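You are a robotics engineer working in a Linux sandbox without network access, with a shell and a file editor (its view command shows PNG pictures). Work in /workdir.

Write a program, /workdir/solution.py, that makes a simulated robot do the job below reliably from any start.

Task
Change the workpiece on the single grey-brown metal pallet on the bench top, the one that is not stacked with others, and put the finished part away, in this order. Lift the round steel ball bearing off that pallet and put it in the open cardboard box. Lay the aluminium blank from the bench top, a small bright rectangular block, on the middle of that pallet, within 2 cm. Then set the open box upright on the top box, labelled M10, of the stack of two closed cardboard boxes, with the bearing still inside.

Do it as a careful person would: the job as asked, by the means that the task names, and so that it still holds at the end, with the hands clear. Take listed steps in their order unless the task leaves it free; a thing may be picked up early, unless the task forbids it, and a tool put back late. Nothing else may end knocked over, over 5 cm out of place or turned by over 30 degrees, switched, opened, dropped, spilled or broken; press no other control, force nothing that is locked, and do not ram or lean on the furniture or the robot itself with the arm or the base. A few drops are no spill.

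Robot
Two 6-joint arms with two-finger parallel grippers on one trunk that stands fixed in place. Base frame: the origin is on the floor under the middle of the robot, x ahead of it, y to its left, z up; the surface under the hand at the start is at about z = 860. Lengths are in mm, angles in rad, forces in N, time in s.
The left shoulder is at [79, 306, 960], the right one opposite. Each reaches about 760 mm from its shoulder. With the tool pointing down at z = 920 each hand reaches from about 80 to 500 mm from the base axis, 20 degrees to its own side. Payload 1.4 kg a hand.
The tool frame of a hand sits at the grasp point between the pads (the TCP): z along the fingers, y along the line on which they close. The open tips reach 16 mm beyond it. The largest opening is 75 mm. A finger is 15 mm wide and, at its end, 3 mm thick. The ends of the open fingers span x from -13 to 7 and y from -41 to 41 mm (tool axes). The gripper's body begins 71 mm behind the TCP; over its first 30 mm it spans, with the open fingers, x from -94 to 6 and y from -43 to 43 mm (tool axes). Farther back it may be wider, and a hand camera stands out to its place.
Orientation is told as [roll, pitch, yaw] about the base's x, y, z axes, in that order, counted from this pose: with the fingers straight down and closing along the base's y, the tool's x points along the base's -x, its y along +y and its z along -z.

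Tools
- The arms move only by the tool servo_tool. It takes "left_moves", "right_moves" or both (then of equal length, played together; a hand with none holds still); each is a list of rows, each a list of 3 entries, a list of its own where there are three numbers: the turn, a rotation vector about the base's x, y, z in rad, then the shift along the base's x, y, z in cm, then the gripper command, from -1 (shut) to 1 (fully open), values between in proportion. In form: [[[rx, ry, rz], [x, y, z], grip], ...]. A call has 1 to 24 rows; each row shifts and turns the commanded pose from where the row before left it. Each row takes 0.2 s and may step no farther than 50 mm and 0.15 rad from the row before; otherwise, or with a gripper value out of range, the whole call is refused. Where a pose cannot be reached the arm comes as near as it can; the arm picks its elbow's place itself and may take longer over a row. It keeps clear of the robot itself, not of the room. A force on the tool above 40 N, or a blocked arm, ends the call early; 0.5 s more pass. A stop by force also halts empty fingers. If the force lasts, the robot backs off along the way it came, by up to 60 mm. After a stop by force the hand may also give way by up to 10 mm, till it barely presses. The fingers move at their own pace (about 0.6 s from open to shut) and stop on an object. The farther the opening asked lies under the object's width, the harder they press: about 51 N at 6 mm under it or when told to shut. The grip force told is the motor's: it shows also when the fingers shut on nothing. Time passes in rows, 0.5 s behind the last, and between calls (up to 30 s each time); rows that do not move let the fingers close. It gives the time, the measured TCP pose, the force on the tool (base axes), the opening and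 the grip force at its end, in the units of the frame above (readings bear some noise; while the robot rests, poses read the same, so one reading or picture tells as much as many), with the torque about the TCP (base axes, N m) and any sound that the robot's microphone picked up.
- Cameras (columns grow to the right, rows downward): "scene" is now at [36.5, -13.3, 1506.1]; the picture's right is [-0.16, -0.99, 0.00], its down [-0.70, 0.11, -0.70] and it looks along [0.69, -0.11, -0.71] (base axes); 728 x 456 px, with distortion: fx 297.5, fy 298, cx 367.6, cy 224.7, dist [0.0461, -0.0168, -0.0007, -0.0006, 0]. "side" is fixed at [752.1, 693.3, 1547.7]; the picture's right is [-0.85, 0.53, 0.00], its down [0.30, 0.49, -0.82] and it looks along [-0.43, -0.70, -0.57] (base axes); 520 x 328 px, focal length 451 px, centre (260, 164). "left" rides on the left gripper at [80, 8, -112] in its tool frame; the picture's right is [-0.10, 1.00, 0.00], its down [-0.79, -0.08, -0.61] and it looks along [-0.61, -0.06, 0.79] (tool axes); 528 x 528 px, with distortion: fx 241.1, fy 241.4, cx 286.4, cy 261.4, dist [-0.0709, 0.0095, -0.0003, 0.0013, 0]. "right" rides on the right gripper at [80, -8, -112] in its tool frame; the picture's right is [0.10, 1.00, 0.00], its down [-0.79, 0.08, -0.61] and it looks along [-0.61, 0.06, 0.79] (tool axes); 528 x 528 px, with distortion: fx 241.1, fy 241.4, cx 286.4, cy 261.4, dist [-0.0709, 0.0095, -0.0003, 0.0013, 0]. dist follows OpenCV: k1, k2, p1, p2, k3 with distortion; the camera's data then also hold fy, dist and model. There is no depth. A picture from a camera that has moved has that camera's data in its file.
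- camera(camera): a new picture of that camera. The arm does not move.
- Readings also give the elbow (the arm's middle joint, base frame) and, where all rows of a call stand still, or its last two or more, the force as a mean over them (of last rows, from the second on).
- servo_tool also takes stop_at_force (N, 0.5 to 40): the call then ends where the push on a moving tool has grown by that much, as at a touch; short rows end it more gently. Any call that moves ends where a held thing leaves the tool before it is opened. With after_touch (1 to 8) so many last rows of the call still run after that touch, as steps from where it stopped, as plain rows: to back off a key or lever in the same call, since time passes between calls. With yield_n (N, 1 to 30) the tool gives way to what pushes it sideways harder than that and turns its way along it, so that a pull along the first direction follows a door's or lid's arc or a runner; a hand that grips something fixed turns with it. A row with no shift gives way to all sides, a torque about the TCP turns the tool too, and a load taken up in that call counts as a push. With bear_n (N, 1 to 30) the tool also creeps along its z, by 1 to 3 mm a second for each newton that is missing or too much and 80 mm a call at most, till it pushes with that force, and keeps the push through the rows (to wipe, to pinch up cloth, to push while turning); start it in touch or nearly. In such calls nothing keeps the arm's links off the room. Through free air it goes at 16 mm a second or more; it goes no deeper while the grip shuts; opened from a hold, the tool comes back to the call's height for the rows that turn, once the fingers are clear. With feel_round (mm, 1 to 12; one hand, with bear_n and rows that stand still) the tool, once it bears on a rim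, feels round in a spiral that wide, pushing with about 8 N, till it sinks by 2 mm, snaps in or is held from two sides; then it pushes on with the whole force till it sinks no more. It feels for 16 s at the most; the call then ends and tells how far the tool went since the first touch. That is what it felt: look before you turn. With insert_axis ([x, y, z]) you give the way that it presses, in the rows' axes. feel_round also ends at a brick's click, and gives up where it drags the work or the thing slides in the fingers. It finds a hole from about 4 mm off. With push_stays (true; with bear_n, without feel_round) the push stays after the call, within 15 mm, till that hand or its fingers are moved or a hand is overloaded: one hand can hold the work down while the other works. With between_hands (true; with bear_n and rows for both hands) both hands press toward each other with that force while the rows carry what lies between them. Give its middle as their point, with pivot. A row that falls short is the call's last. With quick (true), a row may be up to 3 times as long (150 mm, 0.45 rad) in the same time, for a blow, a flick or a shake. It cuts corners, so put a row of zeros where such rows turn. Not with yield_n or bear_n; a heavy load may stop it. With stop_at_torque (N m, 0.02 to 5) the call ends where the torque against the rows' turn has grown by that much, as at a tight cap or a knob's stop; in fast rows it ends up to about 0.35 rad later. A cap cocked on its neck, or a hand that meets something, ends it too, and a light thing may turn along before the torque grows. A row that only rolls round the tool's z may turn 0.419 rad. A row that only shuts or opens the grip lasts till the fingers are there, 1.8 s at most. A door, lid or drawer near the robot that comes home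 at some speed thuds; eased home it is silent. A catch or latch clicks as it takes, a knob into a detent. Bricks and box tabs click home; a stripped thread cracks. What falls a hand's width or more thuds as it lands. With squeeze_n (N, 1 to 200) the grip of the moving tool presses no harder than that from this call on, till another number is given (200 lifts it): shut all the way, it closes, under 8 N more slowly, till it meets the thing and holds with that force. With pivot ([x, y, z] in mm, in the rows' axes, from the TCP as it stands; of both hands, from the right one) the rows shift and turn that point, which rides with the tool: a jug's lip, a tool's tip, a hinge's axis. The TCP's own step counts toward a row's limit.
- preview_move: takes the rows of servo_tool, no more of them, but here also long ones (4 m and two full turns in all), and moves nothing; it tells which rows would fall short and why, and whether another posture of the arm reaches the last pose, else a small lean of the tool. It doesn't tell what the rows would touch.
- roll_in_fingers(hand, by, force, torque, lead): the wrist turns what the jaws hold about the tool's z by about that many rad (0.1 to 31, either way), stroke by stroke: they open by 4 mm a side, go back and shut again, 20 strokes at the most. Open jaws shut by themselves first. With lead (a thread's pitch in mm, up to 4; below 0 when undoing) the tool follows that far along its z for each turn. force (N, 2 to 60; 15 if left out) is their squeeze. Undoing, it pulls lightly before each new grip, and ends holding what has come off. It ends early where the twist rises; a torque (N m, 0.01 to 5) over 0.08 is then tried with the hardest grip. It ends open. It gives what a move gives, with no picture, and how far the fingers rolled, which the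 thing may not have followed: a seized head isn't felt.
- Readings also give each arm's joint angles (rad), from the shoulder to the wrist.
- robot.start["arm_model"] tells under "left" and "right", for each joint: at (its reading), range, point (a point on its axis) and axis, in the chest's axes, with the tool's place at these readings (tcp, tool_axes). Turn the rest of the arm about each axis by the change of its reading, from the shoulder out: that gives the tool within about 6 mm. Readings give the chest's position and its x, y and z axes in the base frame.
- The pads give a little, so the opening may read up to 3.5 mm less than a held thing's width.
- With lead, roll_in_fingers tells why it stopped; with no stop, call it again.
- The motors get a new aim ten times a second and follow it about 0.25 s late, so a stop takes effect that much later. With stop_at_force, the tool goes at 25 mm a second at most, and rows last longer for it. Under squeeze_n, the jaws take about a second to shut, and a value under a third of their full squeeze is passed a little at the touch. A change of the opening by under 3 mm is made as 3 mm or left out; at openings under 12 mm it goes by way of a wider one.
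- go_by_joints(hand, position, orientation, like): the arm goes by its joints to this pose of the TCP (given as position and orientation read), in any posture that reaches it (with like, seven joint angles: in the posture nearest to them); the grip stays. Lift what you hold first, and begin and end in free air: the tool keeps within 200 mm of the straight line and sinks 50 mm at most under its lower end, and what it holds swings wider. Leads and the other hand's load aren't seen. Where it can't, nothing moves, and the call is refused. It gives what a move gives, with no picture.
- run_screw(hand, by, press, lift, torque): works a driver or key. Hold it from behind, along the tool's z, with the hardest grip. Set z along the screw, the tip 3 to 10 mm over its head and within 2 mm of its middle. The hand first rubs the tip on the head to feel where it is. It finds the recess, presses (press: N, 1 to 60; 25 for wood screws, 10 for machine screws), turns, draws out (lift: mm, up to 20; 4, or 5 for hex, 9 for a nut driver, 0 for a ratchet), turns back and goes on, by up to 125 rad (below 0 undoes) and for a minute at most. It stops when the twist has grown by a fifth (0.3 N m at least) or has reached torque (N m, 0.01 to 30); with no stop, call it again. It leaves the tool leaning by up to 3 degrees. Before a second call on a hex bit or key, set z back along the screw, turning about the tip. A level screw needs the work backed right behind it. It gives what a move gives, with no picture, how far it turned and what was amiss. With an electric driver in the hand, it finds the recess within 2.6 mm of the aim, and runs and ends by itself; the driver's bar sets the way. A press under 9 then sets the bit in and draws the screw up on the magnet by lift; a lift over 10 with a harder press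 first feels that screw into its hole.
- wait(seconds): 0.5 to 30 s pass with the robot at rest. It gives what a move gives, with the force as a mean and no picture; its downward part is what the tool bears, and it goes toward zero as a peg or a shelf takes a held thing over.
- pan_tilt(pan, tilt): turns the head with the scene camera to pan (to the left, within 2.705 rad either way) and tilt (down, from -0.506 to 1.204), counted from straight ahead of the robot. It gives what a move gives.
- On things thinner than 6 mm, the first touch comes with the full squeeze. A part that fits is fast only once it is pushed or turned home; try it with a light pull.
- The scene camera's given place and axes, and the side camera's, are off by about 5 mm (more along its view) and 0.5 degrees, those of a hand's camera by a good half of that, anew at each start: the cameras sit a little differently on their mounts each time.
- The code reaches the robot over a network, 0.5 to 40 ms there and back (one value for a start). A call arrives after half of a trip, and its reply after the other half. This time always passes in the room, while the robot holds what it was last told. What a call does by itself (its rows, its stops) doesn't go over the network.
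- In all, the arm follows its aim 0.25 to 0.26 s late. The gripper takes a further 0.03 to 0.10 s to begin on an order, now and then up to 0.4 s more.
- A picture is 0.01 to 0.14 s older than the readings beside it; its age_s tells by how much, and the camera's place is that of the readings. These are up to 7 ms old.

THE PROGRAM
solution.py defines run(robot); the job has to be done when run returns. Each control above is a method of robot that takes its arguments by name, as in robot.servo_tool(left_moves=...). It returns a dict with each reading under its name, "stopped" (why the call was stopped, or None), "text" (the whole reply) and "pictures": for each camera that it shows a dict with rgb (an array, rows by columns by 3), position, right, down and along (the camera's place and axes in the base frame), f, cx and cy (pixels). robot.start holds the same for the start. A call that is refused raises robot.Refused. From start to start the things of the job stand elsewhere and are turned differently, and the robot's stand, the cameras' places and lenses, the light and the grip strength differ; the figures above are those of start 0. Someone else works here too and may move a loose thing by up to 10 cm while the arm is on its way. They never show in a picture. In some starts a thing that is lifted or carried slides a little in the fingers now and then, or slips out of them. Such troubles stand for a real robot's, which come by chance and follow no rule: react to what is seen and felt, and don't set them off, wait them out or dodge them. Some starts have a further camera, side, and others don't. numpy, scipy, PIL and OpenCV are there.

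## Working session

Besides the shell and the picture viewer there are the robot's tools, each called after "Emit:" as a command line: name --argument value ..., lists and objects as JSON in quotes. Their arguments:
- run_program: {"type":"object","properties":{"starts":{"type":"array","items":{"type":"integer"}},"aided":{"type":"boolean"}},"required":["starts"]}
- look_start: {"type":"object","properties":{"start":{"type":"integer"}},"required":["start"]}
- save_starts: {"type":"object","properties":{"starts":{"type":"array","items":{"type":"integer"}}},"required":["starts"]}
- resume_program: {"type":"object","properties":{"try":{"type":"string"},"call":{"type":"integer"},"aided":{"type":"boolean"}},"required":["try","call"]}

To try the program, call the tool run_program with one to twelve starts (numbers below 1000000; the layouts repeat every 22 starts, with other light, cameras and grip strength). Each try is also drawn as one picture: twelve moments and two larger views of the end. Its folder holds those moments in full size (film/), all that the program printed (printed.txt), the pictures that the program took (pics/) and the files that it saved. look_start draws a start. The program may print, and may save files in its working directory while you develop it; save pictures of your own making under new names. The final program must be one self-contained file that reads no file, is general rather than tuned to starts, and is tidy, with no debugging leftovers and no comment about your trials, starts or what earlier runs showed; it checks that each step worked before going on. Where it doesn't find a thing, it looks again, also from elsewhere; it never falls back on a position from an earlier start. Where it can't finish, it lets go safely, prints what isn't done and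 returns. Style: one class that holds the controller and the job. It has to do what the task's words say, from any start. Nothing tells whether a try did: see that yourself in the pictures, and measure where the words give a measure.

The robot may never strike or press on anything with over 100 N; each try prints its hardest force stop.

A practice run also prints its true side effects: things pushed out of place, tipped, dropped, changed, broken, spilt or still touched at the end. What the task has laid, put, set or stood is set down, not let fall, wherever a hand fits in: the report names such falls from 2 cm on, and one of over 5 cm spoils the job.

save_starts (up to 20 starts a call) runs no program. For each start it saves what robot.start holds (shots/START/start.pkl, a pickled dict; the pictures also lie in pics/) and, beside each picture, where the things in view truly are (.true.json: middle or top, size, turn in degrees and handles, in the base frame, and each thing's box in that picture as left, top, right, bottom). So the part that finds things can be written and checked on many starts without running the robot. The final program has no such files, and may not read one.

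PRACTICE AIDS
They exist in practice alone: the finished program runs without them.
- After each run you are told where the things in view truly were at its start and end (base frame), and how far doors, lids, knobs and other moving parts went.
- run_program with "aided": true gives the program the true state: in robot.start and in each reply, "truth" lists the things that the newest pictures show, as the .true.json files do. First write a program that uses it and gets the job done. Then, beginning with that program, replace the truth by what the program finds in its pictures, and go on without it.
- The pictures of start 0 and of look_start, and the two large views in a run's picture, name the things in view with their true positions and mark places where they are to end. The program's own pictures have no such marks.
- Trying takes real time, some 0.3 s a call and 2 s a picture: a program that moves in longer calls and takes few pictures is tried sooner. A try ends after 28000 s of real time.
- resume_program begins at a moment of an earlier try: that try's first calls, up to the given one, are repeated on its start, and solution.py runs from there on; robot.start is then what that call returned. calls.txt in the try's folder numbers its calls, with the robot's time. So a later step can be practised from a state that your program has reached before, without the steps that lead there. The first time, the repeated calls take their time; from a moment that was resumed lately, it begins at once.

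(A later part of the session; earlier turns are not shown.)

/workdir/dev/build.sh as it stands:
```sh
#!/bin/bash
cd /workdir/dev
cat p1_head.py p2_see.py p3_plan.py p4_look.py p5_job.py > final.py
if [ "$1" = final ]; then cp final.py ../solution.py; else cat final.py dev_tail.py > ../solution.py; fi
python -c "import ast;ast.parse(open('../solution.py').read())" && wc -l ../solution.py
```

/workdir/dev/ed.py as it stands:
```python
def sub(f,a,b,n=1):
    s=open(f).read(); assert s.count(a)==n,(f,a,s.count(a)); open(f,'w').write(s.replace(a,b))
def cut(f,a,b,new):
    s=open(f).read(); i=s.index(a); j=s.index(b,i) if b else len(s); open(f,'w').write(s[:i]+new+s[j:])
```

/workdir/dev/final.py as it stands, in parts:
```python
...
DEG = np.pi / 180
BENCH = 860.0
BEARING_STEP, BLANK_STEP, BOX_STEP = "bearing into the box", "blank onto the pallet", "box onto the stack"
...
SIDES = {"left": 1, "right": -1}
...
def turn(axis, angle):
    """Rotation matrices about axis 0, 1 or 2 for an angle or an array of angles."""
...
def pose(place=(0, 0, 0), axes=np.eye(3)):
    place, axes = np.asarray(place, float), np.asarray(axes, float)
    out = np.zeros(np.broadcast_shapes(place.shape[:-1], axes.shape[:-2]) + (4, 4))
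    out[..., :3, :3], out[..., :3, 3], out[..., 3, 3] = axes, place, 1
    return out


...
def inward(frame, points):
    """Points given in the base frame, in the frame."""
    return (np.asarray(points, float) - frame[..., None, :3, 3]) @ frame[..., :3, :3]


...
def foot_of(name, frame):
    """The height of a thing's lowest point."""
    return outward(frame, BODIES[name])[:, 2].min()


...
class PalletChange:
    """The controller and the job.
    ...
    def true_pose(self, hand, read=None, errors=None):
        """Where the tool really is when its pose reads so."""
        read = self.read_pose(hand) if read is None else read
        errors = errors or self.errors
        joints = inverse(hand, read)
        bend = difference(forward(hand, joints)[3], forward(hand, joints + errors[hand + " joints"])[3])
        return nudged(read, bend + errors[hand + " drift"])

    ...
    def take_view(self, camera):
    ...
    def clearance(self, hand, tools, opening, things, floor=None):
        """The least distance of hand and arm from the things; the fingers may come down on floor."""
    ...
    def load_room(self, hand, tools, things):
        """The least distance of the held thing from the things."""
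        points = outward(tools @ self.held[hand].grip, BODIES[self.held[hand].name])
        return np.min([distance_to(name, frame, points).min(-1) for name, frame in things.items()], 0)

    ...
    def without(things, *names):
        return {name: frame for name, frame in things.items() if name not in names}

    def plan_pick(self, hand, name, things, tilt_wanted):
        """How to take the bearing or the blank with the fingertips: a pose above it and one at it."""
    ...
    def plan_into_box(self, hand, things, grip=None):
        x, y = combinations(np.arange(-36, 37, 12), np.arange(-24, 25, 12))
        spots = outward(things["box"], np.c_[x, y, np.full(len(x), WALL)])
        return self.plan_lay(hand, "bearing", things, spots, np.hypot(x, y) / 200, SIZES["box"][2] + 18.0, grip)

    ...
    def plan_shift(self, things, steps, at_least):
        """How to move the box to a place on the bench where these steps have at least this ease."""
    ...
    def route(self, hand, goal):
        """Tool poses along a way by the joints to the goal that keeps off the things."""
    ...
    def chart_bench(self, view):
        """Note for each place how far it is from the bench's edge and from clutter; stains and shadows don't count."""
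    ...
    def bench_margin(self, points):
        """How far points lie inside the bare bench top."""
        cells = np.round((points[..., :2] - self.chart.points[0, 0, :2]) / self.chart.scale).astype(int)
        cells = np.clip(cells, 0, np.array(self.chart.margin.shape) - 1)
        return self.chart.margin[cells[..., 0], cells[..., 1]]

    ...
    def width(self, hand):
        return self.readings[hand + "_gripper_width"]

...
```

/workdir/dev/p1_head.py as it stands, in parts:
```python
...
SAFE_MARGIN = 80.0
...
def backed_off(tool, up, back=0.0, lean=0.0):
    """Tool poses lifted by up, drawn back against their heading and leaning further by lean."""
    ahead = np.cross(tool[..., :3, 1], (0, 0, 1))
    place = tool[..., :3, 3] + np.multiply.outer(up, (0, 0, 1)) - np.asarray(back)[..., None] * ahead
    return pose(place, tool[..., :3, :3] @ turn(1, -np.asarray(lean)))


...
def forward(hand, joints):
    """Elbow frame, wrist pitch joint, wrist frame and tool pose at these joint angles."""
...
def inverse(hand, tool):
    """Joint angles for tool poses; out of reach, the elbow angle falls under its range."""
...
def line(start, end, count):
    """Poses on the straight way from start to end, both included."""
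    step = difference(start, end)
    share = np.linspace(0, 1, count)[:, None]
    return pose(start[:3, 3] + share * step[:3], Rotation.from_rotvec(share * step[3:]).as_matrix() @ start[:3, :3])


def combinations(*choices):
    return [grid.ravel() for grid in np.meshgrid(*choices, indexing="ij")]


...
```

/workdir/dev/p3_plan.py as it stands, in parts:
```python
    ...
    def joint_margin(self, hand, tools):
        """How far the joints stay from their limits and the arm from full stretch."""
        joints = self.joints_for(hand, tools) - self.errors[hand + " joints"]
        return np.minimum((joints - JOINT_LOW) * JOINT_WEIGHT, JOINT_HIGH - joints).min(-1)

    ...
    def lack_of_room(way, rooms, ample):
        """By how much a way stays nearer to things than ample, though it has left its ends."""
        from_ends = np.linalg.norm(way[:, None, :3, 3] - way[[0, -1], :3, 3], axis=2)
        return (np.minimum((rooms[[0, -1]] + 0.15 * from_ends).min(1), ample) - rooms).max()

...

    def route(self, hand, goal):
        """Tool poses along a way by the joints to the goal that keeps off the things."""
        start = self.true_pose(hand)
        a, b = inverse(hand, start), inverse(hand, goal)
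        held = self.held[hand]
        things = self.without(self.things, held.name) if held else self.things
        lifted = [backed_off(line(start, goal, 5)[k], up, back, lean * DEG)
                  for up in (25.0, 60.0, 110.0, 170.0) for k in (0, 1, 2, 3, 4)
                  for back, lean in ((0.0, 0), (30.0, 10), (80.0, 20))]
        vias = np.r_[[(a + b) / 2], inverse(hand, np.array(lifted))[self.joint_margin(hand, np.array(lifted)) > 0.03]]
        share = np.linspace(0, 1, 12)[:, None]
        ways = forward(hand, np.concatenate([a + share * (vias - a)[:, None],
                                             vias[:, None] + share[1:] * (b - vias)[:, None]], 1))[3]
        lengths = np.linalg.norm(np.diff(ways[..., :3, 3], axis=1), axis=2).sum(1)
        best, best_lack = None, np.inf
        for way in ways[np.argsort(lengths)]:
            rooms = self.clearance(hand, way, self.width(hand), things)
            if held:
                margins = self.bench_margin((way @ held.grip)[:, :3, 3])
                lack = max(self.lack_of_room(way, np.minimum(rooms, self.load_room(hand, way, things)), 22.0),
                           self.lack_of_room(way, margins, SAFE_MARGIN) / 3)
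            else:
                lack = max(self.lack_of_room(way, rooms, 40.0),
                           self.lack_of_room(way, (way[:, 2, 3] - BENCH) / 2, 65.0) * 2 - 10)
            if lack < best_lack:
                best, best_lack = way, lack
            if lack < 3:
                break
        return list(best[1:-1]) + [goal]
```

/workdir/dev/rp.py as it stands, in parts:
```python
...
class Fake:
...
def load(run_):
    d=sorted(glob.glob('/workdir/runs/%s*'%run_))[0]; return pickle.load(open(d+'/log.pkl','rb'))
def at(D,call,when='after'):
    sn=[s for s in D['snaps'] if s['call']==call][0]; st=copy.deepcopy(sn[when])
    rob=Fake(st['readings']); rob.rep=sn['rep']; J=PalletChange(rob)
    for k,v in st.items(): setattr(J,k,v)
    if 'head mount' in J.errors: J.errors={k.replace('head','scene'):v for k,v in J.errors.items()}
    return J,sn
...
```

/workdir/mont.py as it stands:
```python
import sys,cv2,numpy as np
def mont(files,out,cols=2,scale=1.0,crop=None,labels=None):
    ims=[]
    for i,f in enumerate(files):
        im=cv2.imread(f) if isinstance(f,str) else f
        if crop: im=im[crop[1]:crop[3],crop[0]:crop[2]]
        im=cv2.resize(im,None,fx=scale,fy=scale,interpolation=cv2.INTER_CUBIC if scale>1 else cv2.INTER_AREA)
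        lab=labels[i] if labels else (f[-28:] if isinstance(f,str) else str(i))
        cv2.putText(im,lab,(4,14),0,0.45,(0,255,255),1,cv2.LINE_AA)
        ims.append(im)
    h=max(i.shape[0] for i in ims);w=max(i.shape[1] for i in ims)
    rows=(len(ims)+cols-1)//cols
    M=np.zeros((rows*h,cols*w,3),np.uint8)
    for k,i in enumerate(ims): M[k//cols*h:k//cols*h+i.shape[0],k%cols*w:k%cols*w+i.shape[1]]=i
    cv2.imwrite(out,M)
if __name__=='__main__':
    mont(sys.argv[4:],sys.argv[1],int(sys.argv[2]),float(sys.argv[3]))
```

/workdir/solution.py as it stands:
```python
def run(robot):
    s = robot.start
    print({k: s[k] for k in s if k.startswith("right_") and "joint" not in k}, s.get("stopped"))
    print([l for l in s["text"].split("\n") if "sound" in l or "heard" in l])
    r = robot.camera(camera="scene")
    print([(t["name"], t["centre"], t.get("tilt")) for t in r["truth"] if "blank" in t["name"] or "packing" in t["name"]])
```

```bash
cd /workdir/dev && ./build.sh && cat > t_gap.py <<'E'
from rp import *
D=load('018_start1028'); c=[s['call'] for s in D['snaps'] if s['camera']=='scene'][0]
J,sn=at(D,c); J.chart_bench(J.take_view('scene'))
c=[s['call'] for s in D['snaps'] if s['camera']=='scene'][1]
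ch=J.chart; J,sn=at(D,[s['call'] for s in D['snaps'] if s['camera']=='right'][0]); J.chart=ch
print({n:f[:3,3].round() for n,f in J.things.items()})
off=J.things['pallet'][:3,3]-(570,-270,860); off[2]=0
J.things['box']=pose(np.array([586,11,860])+off,turn(2,88*DEG))
J.things['bearing']=pose(np.array([574,-140,860])+off)
print('into box',J.plan_into_box('right',J.things).ease)
for hand in SIDES:
    print(hand,'with box',J.plan_pick(hand,'bearing',J.things,25*DEG).ease,'without',J.plan_pick(hand,'bearing',J.without(J.things,'box'),25*DEG).ease)
th=J.without(J.things,'box','blank')
for y in (-143,-138,-130,-120,-105):
    print(y,[round(J.plan_pick('right','bearing',{**th,'bearing':pose(np.array([x,y,860])+off)},25*DEG).ease,2) for x in range(500,641,20)])
t=time.time(); s=J.plan_shift(J.things,[BEARING_STEP,BLANK_STEP,BOX_STEP],0.1); print(s,time.time()-t)
E
python t_gap.py
```

```text
1794 ../solution.py
{'top box': array([579., 275., 930.]), 'box': array([642.,  12., 860.]), 'pallet': array([ 561., -270.,  860.]), 'blank': array([434., -48., 860.]), 'bearing': array([ 562., -270.,  892.]), 'lower box': array([577., 274., 860.])}
into box 0.33947233055014675
left with box -1.0 without -1.0
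right with box -1.0 without -1.0
-143 [np.float64(0.89), np.float64(0.54), np.float64(0.28), -1.0, -1.0, -1.0, -1.0, -1.0]
-138 [np.float64(0.98), np.float64(0.88), np.float64(0.63), np.float64(0.15), np.float64(0.01), -1.0, -1.0, np.float64(0.1)]
-130 [np.float64(1.0), np.float64(1.0), np.float64(0.95), np.float64(0.68), np.float64(0.41), np.float64(0.17), -1.0, np.float64(0.1)]
-120 [np.float64(1.0), np.float64(1.0), np.float64(1.0), np.float64(1.0), np.float64(0.71), np.float64(0.48), np.float64(0.26), np.float64(0.34)]
-105 [np.float64(1.0), np.float64(1.0), np.float64(0.96), np.float64(1.0), np.float64(1.0), np.float64(0.95), np.float64(1.0), np.float64(1.0)]
None 19.258177042007446
```

```bash
cd /workdir/dev && nproc && cat > t_carry.py <<'E'
"""collect the states at the start of each carry -> carries.pkl"""
from rp import *
out=[]
for d in sorted(glob.glob('/workdir/runs/01[78]_*')):
    D=pickle.load(open(d+'/log.pkl','rb')); L=open(d+'/notes.txt').read().split('\n')
    J,sn=at(D,[s['call'] for s in D['snaps'] if s['camera']=='scene'][0]); 
    for l in L:
        if ' LAY ' in l:
            c=int(l.split()[0]); onto=l.split()[-1]
            s0=[s for s in D['snaps'] if s['camera']=='scene' and len(s['wanted'])>3 and s['call']<c][-1]
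            J0,_=at(D,s0['call']); J0.chart_bench(J0.take_view('scene'))
            st=[s for s in D['snaps'] if s['call']==c][0]['after']
            out.append(dict(run=d[-4:],layout=int(d[-4:])%22,call=c,onto=onto,state=st,chart=J0.chart))
pickle.dump(out,open('carries.pkl','wb')); print(len(out))
E
python t_carry.py; cat > t_way.py <<'E'
from rp import *
def revive(c):
    st=copy.deepcopy(c['state']); J=PalletChange(Fake(st['readings']))
    for k,v in st.items(): setattr(J,k,v)
    J.chart=c['chart']; return J
def carry(J,c):
    h=J.held['right']; plan={'box':J.plan_into_box,'pallet':J.plan_onto_pallet,'bench':J.plan_aside}[c['onto']]('right',J.things,h.grip)
    return np.array([J.true_pose('right')]+J.route('right',plan.above)),plan
C=pickle.load(open('/workdir/dev/carries.pkl','rb'))
if __name__=='__main__':
    for onto in ('box','pallet','bench'):
        R=[]
        for c in C:
            if c['onto']==onto:
                J=revive(c); t=time.time(); way,plan=carry(J,c); t=time.time()-t; h=J.held['right']; F=way@h.grip
                th=J.without(J.things,h.name)
                over=(np.abs(inward(J.things['box'],F[:,:3,3])[:,:2])<(100,80)).all(1).any()
                R.append('%d:%.0f/%.0f/%.0f/m%.0f%s'%(c['layout'],max(foot_of(h.name,f) for f in F)-BENCH,np.linalg.norm(np.diff(F[:,:3,3],axis=0),axis=1).sum(),min(J.clearance('right',way,50,th).min(),J.load_room('right',way,th).min()),J.bench_margin(F[3:,:3,3]).min(),'B' if over and onto!='box' else ''))
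        print(onto,'layout:top/length/room/margin',' '.join(R),'%.1fs'%t)
E
python t_way.py
```

```text
2
49
box layout:top/length/room/margin 0:125/327/32/m134 1:124/239/36/m146 2:123/255/36/m144 3:99/249/20/m145 4:104/254/22/m152 5:124/318/35/m136 6:102/302/21/m146 7:121/267/29/m113 8:102/261/21/m140 9:106/261/23/m131 10:123/253/30/m148 11:120/262/33/m100 12:103/259/21/m128 13:123/226/36/m151 14:121/275/32/m108 15:121/316/30/m108 16:123/248/34/m152 17:103/226/22/m147 18:100/261/20/m148 19:125/294/31/m142 20:101/277/20/m96 20:124/187/33/m134 21:105/287/22/m140 0.1s
pallet layout:top/length/room/margin 0:68/248/24/m100 1:176/382/23/m56 2:91/213/18/m44 3:178/328/17/m71 4:93/219/16/m60 5:69/178/29/m88 6:71/194/33/m104 7:70/177/19/m76 8:69/195/26/m96 9:68/174/22/m100 10:67/167/20/m76 11:73/192/35/m104 11:95/31/35/m144 12:72/151/26/m132 13:180/361/15/m48B 14:68/185/35/m100 15:75/154/25/m112 16:129/282/19/m44 17:236/448/14/m48 18:94/198/14/m72 19:73/205/33/m92 20:132/268/18/m56 21:67/190/34/m128 0.0s
bench layout:top/length/room/margin 11:89/382/36/m92 14:86/421/33/m88 21:88/341/32/m124 0.0s
```

```bash
cd /workdir/dev && python - <<'E'
from ed import sub,cut
cut('p3_plan.py','''    def route(self, hand, goal):''',None,'''    def route(self, hand, goal):
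        """Tool poses along a way by the joints to the goal that keeps off the things."""
        start = self.true_pose(hand)
        a, b = inverse(hand, start), inverse(hand, goal)
        lifted = [backed_off(line(start, goal, 5)[k], up, back, lean * DEG)
                  for up in (25.0, 60.0, 110.0, 170.0) for k in (0, 1, 2, 3, 4)
                  for back, lean in ((0.0, 0), (30.0, 10), (80.0, 20))]
        vias = np.r_[[(a + b) / 2], inverse(hand, np.array(lifted))[self.joint_margin(hand, np.array(lifted)) > 0.03]]
        share = np.linspace(0, 1, 12)[:, None]
        ways = forward(hand, np.concatenate([a + share * (vias - a)[:, None],
                                             vias[:, None] + share[1:] * (b - vias)[:, None]], 1))[3]
        best = self.safest_carry(hand, ways) if self.held[hand] else self.shortest_free(hand, ways)
        return list(best[1:-1]) + [goal]

    def shortest_free(self, hand, ways):
        """The shortest of the ways on which an empty hand has ample room, or else the roomiest."""
        best, best_lack = None, np.inf
        for way in sorted(ways, key=length_of):
            lack = max(self.lack_of_room(way, self.clearance(hand, way, self.width(hand), self.things), 40.0),
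                       self.lack_of_room(way, (way[:, 2, 3] - BENCH) / 2, 65.0) * 2 - 10)
            if lack < best_lack:
                best, best_lack = way, lack
            if lack < 3:
                break
        return best

    def safest_carry(self, hand, ways):
        """Of the ways and flat arches over the first, one that carries a part clear, low and off the bench's edge."""
        held = self.held[hand]
        things = self.without(self.things, held.name)
        share = np.linspace(0, 1, ways.shape[1])
        arch = np.minimum(5 * np.minimum(share, 1 - share), 1)
        arches = np.array([backed_off(ways[0], up * arch, back * arch, lean * DEG * arch) for up, back, lean
                           in zip(*combinations((0, 15, 30, 45, 60), (20, 0, -20, -40, -60), (0, 8, 16)))])

        def risk(way):
            rooms = np.minimum(self.clearance(hand, way, self.width(hand), things), self.load_room(hand, way, things))
            margins = self.bench_margin((way @ held.grip)[:, :3, 3])
            return (max(self.lack_of_room(way, rooms, 24.0), 0) + self.lack_of_room(way, margins, SAFE_MARGIN) / 6
                    + way[:, 2, 3].max() / 10 + length_of(way) / 40)
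        return min([*ways, *arches[self.joint_margin(hand, arches)[:, 1:-1].min(1) > 0.03]], key=risk)
''')
sub('p1_head.py','''def combinations(*choices):''','''def length_of(way):
    return np.linalg.norm(np.diff(way[:, :3, 3], axis=0), axis=1).sum()


def combinations(*choices):''')
E
./build.sh; python t_way.py
```

```text
1810 ../solution.py
box layout:top/length/room/margin 0:108/324/23/m134 1:114/239/33/m154 2:114/255/34/m144 3:114/252/35/m156 4:114/258/33/m152 5:106/314/24/m140 6:117/302/32/m157 7:111/266/29/m113 8:117/263/35/m155 9:106/257/23/m148 10:110/253/29/m148 11:111/262/29/m100 12:118/262/31/m140 13:112/226/31/m152 14:111/275/31/m108 15:110/315/29/m108 16:109/249/28/m155 17:113/232/33/m148 18:113/264/33/m156 19:119/295/32/m147 20:116/279/35/m108 20:115/186/34/m131 21:120/288/33/m152 1.5s
pallet layout:top/length/room/margin 0:68/246/24/m84 1:111/334/23/m60B 2:81/206/18/m44 3:100/252/18/m64 4:72/207/16/m60 5:69/178/29/m88 6:71/194/33/m104 7:70/177/19/m76 8:69/195/26/m96 9:68/174/22/m100 10:67/167/20/m76 11:73/192/35/m104 11:95/31/35/m144 12:72/151/26/m132 13:114/260/14/m48 14:68/185/35/m100 15:75/154/25/m112 16:112/269/18/m48 17:110/308/16/m45B 18:73/189/14/m76 19:73/205/33/m92 20:97/220/17/m54 21:67/190/34/m128 1.4s
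bench layout:top/length/room/margin 11:68/380/24/m96 14:77/421/31/m88 21:76/341/27/m124 1.1s
```

```bash
cd /workdir/dev; ls; wc -l p*_*.py; cat build.sh; cat fault.sh
```

```text
alt1.py
bak1
bak2
bak3
bak4
bak5
base.py
build.sh
cal0.py
carries.pkl
dev_fault.py
dev_tail.py
e1.py
ed.py
ex1.py
ex2.py
ex3.py
f0.py
fault.sh
final.py
fit0.py
g0.py
old1.py
p1_head.py
p2_see.py
p3_plan.py
p4_look.py
p5_job.py
pm.py
rp.py
t_all.py
t_astray.py
t_c2.py
t_c28.py
t_carry.py
t_chart.py
t_e.py
t_end.py
t_find.py
t_fric.py
t_gap.py
t_hand.py
t_health.py
t_hold.py
t_hold2.py
t_j.py
t_lay.py
t_lift.py
t_low.py
t_low2.py
t_moved.py
t_open.py
t_plan.py
t_rel.py
t_repick.py
t_repick2.py
t_ring.py
t_s.py
t_sb.py
t_slip.py
t_st.py
t_survey.py
t_tip.py
t_tipb.py
t_unused.py
t_way.py
t_worth.py
vis0.py
  357 p1_head.py
  404 p2_see.py
  369 p3_plan.py
  296 p4_look.py
  277 p5_job.py
 1703 total
#!/bin/bash
cd /workdir/dev
cat p1_head.py p2_see.py p3_plan.py p4_look.py p5_job.py > final.py
if [ "$1" = final ]; then cp final.py ../solution.py; else cat final.py dev_tail.py > ../solution.py; fi
python -c "import ast;ast.parse(open('../solution.py').read())" && wc -l ../solution.py
#!/bin/bash
# fault.sh layout=kind:rule ...
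cd /workdir/dev; ./build.sh; cat dev_fault.py >> ../solution.py
python - "$@" >> ../solution.py <<'P'
import sys; sys.path.insert(0,'/workdir'); from lib0 import truth
F={}
for a in sys.argv[1:]:
    s,f=a.split('='); c=[t for t in truth(int(s)) if t['name']=='packing box'][0]['centre']; F[(int(c[0]),int(c[1]))]=f
print('FAULTS =',F)
P
tail -1 ../solution.py
```

```bash
cd /workdir/dev; cat p1_head.py
```

```text
"""Change the workpiece on the single pallet and put the finished part away.

The head camera finds the things; the hand cameras refine their places and, in the
same filter, the errors of the arms and of the camera mounts.  Every move is checked
against a model of the arm and the things, and every step is checked in a picture.
Lengths are in mm, angles in rad, poses are 4 x 4 matrices in the base frame.
"""
from types import SimpleNamespace

import cv2
import numpy as np
from scipy import ndimage
from scipy.spatial.transform import Rotation

DEG = np.pi / 180
BENCH = 860.0
BEARING_STEP, BLANK_STEP, BOX_STEP = "bearing into the box", "blank onto the pallet", "box onto the stack"
ROUNDS = 20
SIDES = {"left": 1, "right": -1}
FULL_OPENING = 75.0
FINGERS_DOWN = np.diag([-1.0, 1.0, -1.0])

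# Arm: base turn, shoulder, elbow, wrist pitch, wrist yaw, roll.
UPPER_ARM, FOREARM, WRIST = 264.0, np.array([245.0, 0.0, 60.0]), 74.0
WRIST_TO_TCP = np.array([44.0, 0.0, 166.3])
HAND_CAMERA = np.array([80.0, 0.0, -112.0])
JOINT_LOW = np.array([-2.5, -1.5, 0.55, -1.53, -1.53, -2.05])
JOINT_HIGH = np.array([2.5, 2.05, 3.0, 1.53, 1.53, 2.05])
JOINT_WEIGHT = np.array([1, 1, 0.5, 1, 1, 1])

# Cross sections of the hand in tool axes: z, x from, x to, and thickness or half width.
FINGER = [(16, -5, 5, 3), (0, -18, 5, 8), (-20, -34, 5, 15), (-42, -62, 5, 25),
          (-55, -95, 5, 37), (-71, -95, 5, 37)]
PALM = [(-71, -94, 6, 45), (-101, -94, 6, 45), (-102, -74, -14, 30), (-150, -74, -14, 30)]
# Outline of a finger as its own camera sees it: x, distance from the pad, z.
FINGER_INNER = [(0, 0, 16.4), (-16, 0, 1.4), (-27, 0, -13.6), (-40.5, 0, -33.6)]
FINGER_OUTER = [(3, 5.5, 12.4), (3, 8.5, -3.6), (3, 15.6, -23.6), (3, 24, -43.6)]

# Length, width and height of the things; their frames lie in the middle of their foot.
SIZES = {"top box": (200, 130, 70), "lower box": (200, 130, 70), "box": (200, 160, 80),
         "pallet": (215, 200, 32), "blank": (60, 40, 20), "bearing": (52, 52, 15)}
WALL = 4.0
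PALLET_CHAMFER = 21.0
SEAL_RADII = (16.5, 22.3)

# Grasps: the lowest corner of a fingertip and the spot that pinches small things, in tool axes.
TIP, PINCH = np.array([4.0, 0.0, 16.0]), np.array([-3.0, 0.0, 8.0])
TIP_GAP = {"bearing": 2.5, "blank": 4.0}
GRIP_DEPTH = 26.0
WALL_OPENING = 44.0
CARRY_GAP = 30.0
SAFE_MARGIN = 80.0
SKID = 4.0


def turn(axis, angle):
    """Rotation matrices about axis 0, 1 or 2 for an angle or an array of angles."""
    angle = np.asarray(angle, float)
    i, j = (axis + 1) % 3, (axis + 2) % 3
    out = np.zeros(angle.shape + (3, 3))
    out[..., axis, axis] = 1
    out[..., i, i] = out[..., j, j] = np.cos(angle)
    out[..., j, i] = np.sin(angle)
    out[..., i, j] = -np.sin(angle)
    return out


def pose(place=(0, 0, 0), axes=np.eye(3)):
    place, axes = np.asarray(place, float), np.asarray(axes, float)
    out = np.zeros(np.broadcast_shapes(place.shape[:-1], axes.shape[:-2]) + (4, 4))
    out[..., :3, :3], out[..., :3, 3], out[..., 3, 3] = axes, place, 1
    return out


def tool_axes(heading, tilt):
    """Axes of a tool that closes level and leans by tilt from straight down toward heading."""
    return turn(2, heading) @ turn(1, -np.asarray(tilt)) @ FINGERS_DOWN


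def nudged(frame, step):
    """The frame shifted by step[:3] and turned about its origin by step[3:]."""
    return pose(frame[:3, 3] + step[:3], Rotation.from_rotvec(step[3:]).as_matrix() @ frame[:3, :3])


def difference(start, end):
    """The step that nudges start to end."""
    spin = Rotation.from_matrix(end[:3, :3] @ start[:3, :3].T).as_rotvec()
    return np.r_[end[:3, 3] - start[:3, 3], spin]


def near(first, second, shift, spin):
    step = difference(first, second)
    return np.linalg.norm(step[:3]) < shift and np.linalg.norm(step[3:]) < spin


def raised(frame, height):
    return pose(np.multiply.outer(height, (0, 0, 1))) @ frame


def backed_off(tool, up, back=0.0, lean=0.0):
    """Tool poses lifted by up, drawn back against their heading and leaning further by lean."""
    ahead = np.cross(tool[..., :3, 1], (0, 0, 1))
    place = tool[..., :3, 3] + np.multiply.outer(up, (0, 0, 1)) - np.asarray(back)[..., None] * ahead
    return pose(place, tool[..., :3, :3] @ turn(1, -np.asarray(lean)))


def tilt_of(frame):
    """The angle between a frame's z and the vertical, up or down."""
    return np.arccos(np.minimum(np.abs(frame[..., 2, 2]), 1))


def yaw_of(frame):
    return np.arctan2(frame[..., 1, 0], frame[..., 0, 0])


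def levelled(frame):
    return pose(frame[:3, 3], turn(2, yaw_of(frame)))


def outward(frame, points):
    """Points given in the frame, in the base frame."""
    return np.asarray(points, float) @ np.swapaxes(frame[..., :3, :3], -1, -2) + frame[..., None, :3, 3]


def inward(frame, points):
    """Points given in the base frame, in the frame."""
    return (np.asarray(points, float) - frame[..., None, :3, 3]) @ frame[..., :3, :3]


def unit(vectors):
    return vectors / np.maximum(np.linalg.norm(vectors, axis=-1, keepdims=True), 1e-9)


def arm_base(hand):
    return np.array([60.0, 300.0 * SIDES[hand], 960.0])


def forward(hand, joints):
    """Elbow frame, wrist pitch joint, wrist frame and tool pose at these joint angles."""
    swing, shoulder, elbow, pitch, yaw, roll = np.moveaxis(joints, -1, 0)
    plane = turn(2, swing)
    at_elbow = arm_base(hand) + plane @ [20, 0, 0] + plane @ turn(1, shoulder) @ [0, 0, UPPER_ARM]
    forearm = plane @ turn(1, shoulder + elbow - np.pi / 2)
    at_pitch = at_elbow + forearm @ FOREARM
    link = plane @ turn(1, shoulder + elbow + pitch - np.pi)
    at_wrist = at_pitch + link @ [0, 0, -WRIST]
    axes = link @ turn(0, yaw) @ turn(2, roll) @ FINGERS_DOWN
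    return pose(at_elbow, forearm), at_pitch, pose(at_wrist, link), pose(at_wrist + axes @ WRIST_TO_TCP, axes)


def inverse(hand, tool):
    """Joint angles for tool poses; out of reach, the elbow angle falls under its range."""
    x, y, z = np.moveaxis(tool[..., :3, 3] - tool[..., :3, :3] @ WRIST_TO_TCP - arm_base(hand), -1, 0)
    swing = np.arctan2(y, x)
    rest = turn(2, -swing) @ tool[..., :3, :3] @ FINGERS_DOWN
    lean = np.arctan2(rest[..., 0, 2], rest[..., 2, 2])
    out, up = np.hypot(x, y) - 20 + WRIST * np.sin(lean), z + WRIST * np.cos(lean)
    lower = np.linalg.norm(FOREARM)
    cosine = (out ** 2 + up ** 2 - UPPER_ARM ** 2 - lower ** 2) / (2 * UPPER_ARM * lower)
    bend = np.arccos(np.clip(cosine, -1, 1))
    shoulder = np.arctan2(out, up) - np.arctan2(lower * np.sin(bend), UPPER_ARM + lower * np.cos(bend))
    elbow = bend + np.arctan2(FOREARM[2], FOREARM[0])
    return np.stack([swing, shoulder, elbow, np.pi + lean - shoulder - elbow,
                     np.arcsin(np.clip(-rest[..., 1, 2], -1, 1)),
                     np.arctan2(rest[..., 1, 0], rest[..., 1, 1])], -1)


def rectangle(length, width):
    return np.array([(1, 1), (-1, 1), (-1, -1), (1, -1)]) * (length / 2, width / 2)


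def circle(radius, count=24):
    angles = np.arange(count) * 2 * np.pi / count
    return radius * np.c_[np.cos(angles), np.sin(angles)]


def outline(name):
    """Corners of a thing as seen from above, counter-clockwise."""
    length, width, _ = SIZES[name]
    if name == "bearing":
        return circle(length / 2)
    if name == "pallet":
        cut = 2 * PALLET_CHAMFER
        corners = np.r_[rectangle(length - cut, width), rectangle(length, width - cut)]
        return corners[np.argsort(np.arctan2(corners[:, 1], corners[:, 0]))]
    return rectangle(length, width)


def at_height(corners, z):
    return np.c_[corners, np.full(len(corners), float(z))]


def upper_face(name, axes):
    """Corners of the face of a thing that looks up when it is turned to these axes."""
    size, axis = np.array(SIZES[name]), np.abs(axes[2]).argmax()
    if name != "blank":
        return at_height(outline(name), size[2])
    corners = np.insert(rectangle(*np.delete(size, axis)), axis, np.sign(axes[2, axis]) * size[axis] / 2, 1)
    return corners + (0, 0, size[2] / 2)


def loop(points):
    return list(zip(points, np.roll(points, -1, 0)))


def ring(corners, z):
    return loop(at_height(corners, z))


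def posts(corners, low, high):
    return list(zip(at_height(corners, low), at_height(corners, high)))


def edge_samples(lines, spacing, dark_side=None):
    """Rows of point, piece of edge and, where known, the direction to the edge's dark side."""
    rows = []
    for start, end in np.array(lines, float):
        count = max(1, round(np.linalg.norm(end - start) / spacing))
        for share in (np.arange(count) + 0.5) / count:
            point = start + share * (end - start)
            rows.append([point, (end - start) / count, dark_side(point) if dark_side else np.zeros(3)])
    return np.array(rows)


def model_edges(name):
    length, width, height = SIZES[name]
    corners = outline(name)
    if name == "bearing":
        inner, outer = (ring(circle(radius), 0) + ring(circle(radius), height) for radius in SEAL_RADII)
        return np.r_[edge_samples(inner, 9, lambda p: unit(p * (1, 1, 0))),
                     edge_samples(outer, 9, lambda p: unit(p * (-1, -1, 0)))]
    lines = ring(corners, height)
    if name != "pallet":
        lines += ring(corners, 0) + posts(corners, 0, height)
    if name == "box":
        inside = rectangle(length - 2 * WALL, width - 2 * WALL)
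        lines += ring(inside, height) + ring(inside, WALL) + posts(inside, WALL, height)
    return edge_samples(lines, 3 if name == "blank" else 7)


def finger_edges(opening):
    rows = []
    for side in (-1, 1):
        for border, inside in ((FINGER_INNER, (0, side, 0)), (FINGER_OUTER, (0, -side, 0))):
            points = (np.array(border, float) + (0, opening / 2, 0)) * (1, side, 1)
            rows.append(edge_samples(list(zip(points, points[1:])), 2.5, lambda _, way=inside: way))
    return np.concatenate(rows)


def model_blocks(name):
    """The thing as blocks: rows of middle and half size."""
    x, y, z = np.array(SIZES[name]) / 2
    w = WALL / 2
    if name == "box":
        return np.array([[(0, 0, w), (x, y, w)]] + [[(s * (x - w), 0, z), (w, y, z)] for s in (-1, 1)]
                        + [[(0, s * (y - w), z), (x, w, z)] for s in (-1, 1)])
    if name == "pallet":
        return np.array([[(0, 0, z), (x - PALLET_CHAMFER, y, z)], [(0, 0, z), (x, y - PALLET_CHAMFER, z)]])
    return np.array([[(0, 0, z), (x, y, z)]])


def hand_sections(opening):
    """The two fingers and the palm, each as a stack of four-cornered cross sections."""
    def section(z, x0, x1, y0, y1):
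        return [(x0, y0, z), (x1, y0, z), (x1, y1, z), (x0, y1, z)]
    fingers = [[section(z, x0, x1, side * opening / 2, side * (opening / 2 + thick))
                for z, x0, x1, thick in FINGER] for side in (-1, 1)]
    palm = [section(z, x0, x1, -half, half) for z, x0, x1, half in PALM]
    return [np.array(part, float) for part in fingers + [palm]]


def hand_points(opening):
    """Points all over the fingers and the palm, in tool axes."""
    points = []
    for part in hand_sections(opening):
        for front, back in zip(part, part[1:]):
            for share in np.linspace(0, 1, int(np.abs(back - front).max() / 16) + 1, endpoint=False):
                corners = front + share * (back - front)
                points += [corners, edge_samples(loop(corners), 22)[:, 0]]
    return np.concatenate(points)


def body_points(name):
    """Points on the foot and top outlines of a thing."""
    corners = outline(name)
    lines = ring(corners, 0) + ring(corners, SIZES[name][2])
    return np.r_[np.array(lines)[:, 0], edge_samples(lines, 16)[:, 0]]


def foot_of(name, frame):
    """The height of a thing's lowest point."""
    return outward(frame, BODIES[name])[:, 2].min()


def distance_to(name, frame, points):
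    """Distance of points from a thing; negative inside it."""
    local = (points - frame[:3, 3]) @ frame[:3, :3]
    nearest = np.inf
    for middle, half in BLOCKS[name]:
        beyond = np.abs(local - middle) - half
        nearest = np.minimum(nearest, np.linalg.norm(np.maximum(beyond, 0), axis=-1) + np.minimum(beyond.max(-1), 0))
    return nearest


def line(start, end, count):
    """Poses on the straight way from start to end, both included."""
    step = difference(start, end)
    share = np.linspace(0, 1, count)[:, None]
    return pose(start[:3, 3] + share * step[:3], Rotation.from_rotvec(share * step[3:]).as_matrix() @ start[:3, :3])


def length_of(way):
    return np.linalg.norm(np.diff(way[:, :3, 3], axis=0), axis=1).sum()


def combinations(*choices):
    return [grid.ravel() for grid in np.meshgrid(*choices, indexing="ij")]


EDGES = {name: model_edges(name) for name in SIZES}
BLOCKS = {name: model_blocks(name) for name in SIZES}
BODIES = {name: body_points(name) for name in SIZES}

# The filter's state, six numbers to a slot, and how well each is known at first.
SLOTS = ["scene mount"] + [f"{hand} {part}" for hand in SIDES for part in ("joints", "drift", "mount")] + list(SIZES)
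SLOT = {name: slice(6 * i, 6 * i + 6) for i, name in enumerate(SLOTS)}
FIRST_SPREAD = {"scene mount": (5, 5, 8, 0.6 * DEG, 0.6 * DEG, 0.6 * DEG),
                "joints": np.array([0.7, 0.7, 1.0, 2.5, 2.5, 2.0]) * DEG,
                "drift": (5, 5, 7, 0.4 * DEG, 0.4 * DEG, 0.4 * DEG),
                "mount": (3, 3, 4, 0.35 * DEG, 0.35 * DEG, 0.35 * DEG)}

# How much less sure the filter gets of an arm that moves, of a resting thing, and of a held one that creeps or slides.
DRIFT = (2, 2, 2, 0.4 * DEG, 0.4 * DEG, 0.4 * DEG)
RESTLESS = (1.5, 1.5, 0, 0, 0, 0.7 * DEG)
CREEP = (1.5, 1, 1.5, 0.8 * DEG, 1 * DEG, 0.8 * DEG)
SLIDE = (7, 1.5, 7, 2.5 * DEG, 5 * DEG, 2.5 * DEG)

# Finding: the middle and size of the searched area, and how well a thing has to suit a picture.
WORK_AREA = (600, 0), (720, 1240)
FARTHEST = 810.0
GOOD_FIT, CLOSE_FIT, CLEAR_GAIN = 0.55, 0.8, 4.0
PLAIN_VIEW = 130.0
LEAST_WORTH = {"top box": 1.6, "box": 1.6, "pallet": 1.42, "blank": 1.58, "bearing": 1.45}
HEAD_VIEWS = [(0.0, 0.9), (-0.35, 0.75), (0.35, 0.75)]

# A part that has fallen may lean or stand on edge, somewhere in an area round the place of its fall.
TIPPED = 20 * DEG
FALL_AREAS = {"bearing": (400, 400), "blank": (170, 170)}
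TIPPED_AXES = {
    "bearing": [turn(2, way * DEG) @ turn(1, tilt * DEG) for way in range(0, 360, 15) for tilt in (42, 58, 74, 90)],
    "blank": [turn(axis, tilt * DEG) for axis in (0, 1) for tilt in (34, 52, 70, 90)]}

# Moving: mm to a row, and where the hands wait and look out.
SLOW, STEADY, BRISK = 12.0, 22.0, 40.0
PARKS = {hand: pose((210, 490 * side, 1080), tool_axes(50 * DEG * side, 20 * DEG)) for hand, side in SIDES.items()}
LOOKOUTS = {"left": pose((330, 200, 1130), tool_axes(-25 * DEG, 35 * DEG)),
            "right": pose((330, -200, 1100), tool_axes(25 * DEG, 30 * DEG))}
```

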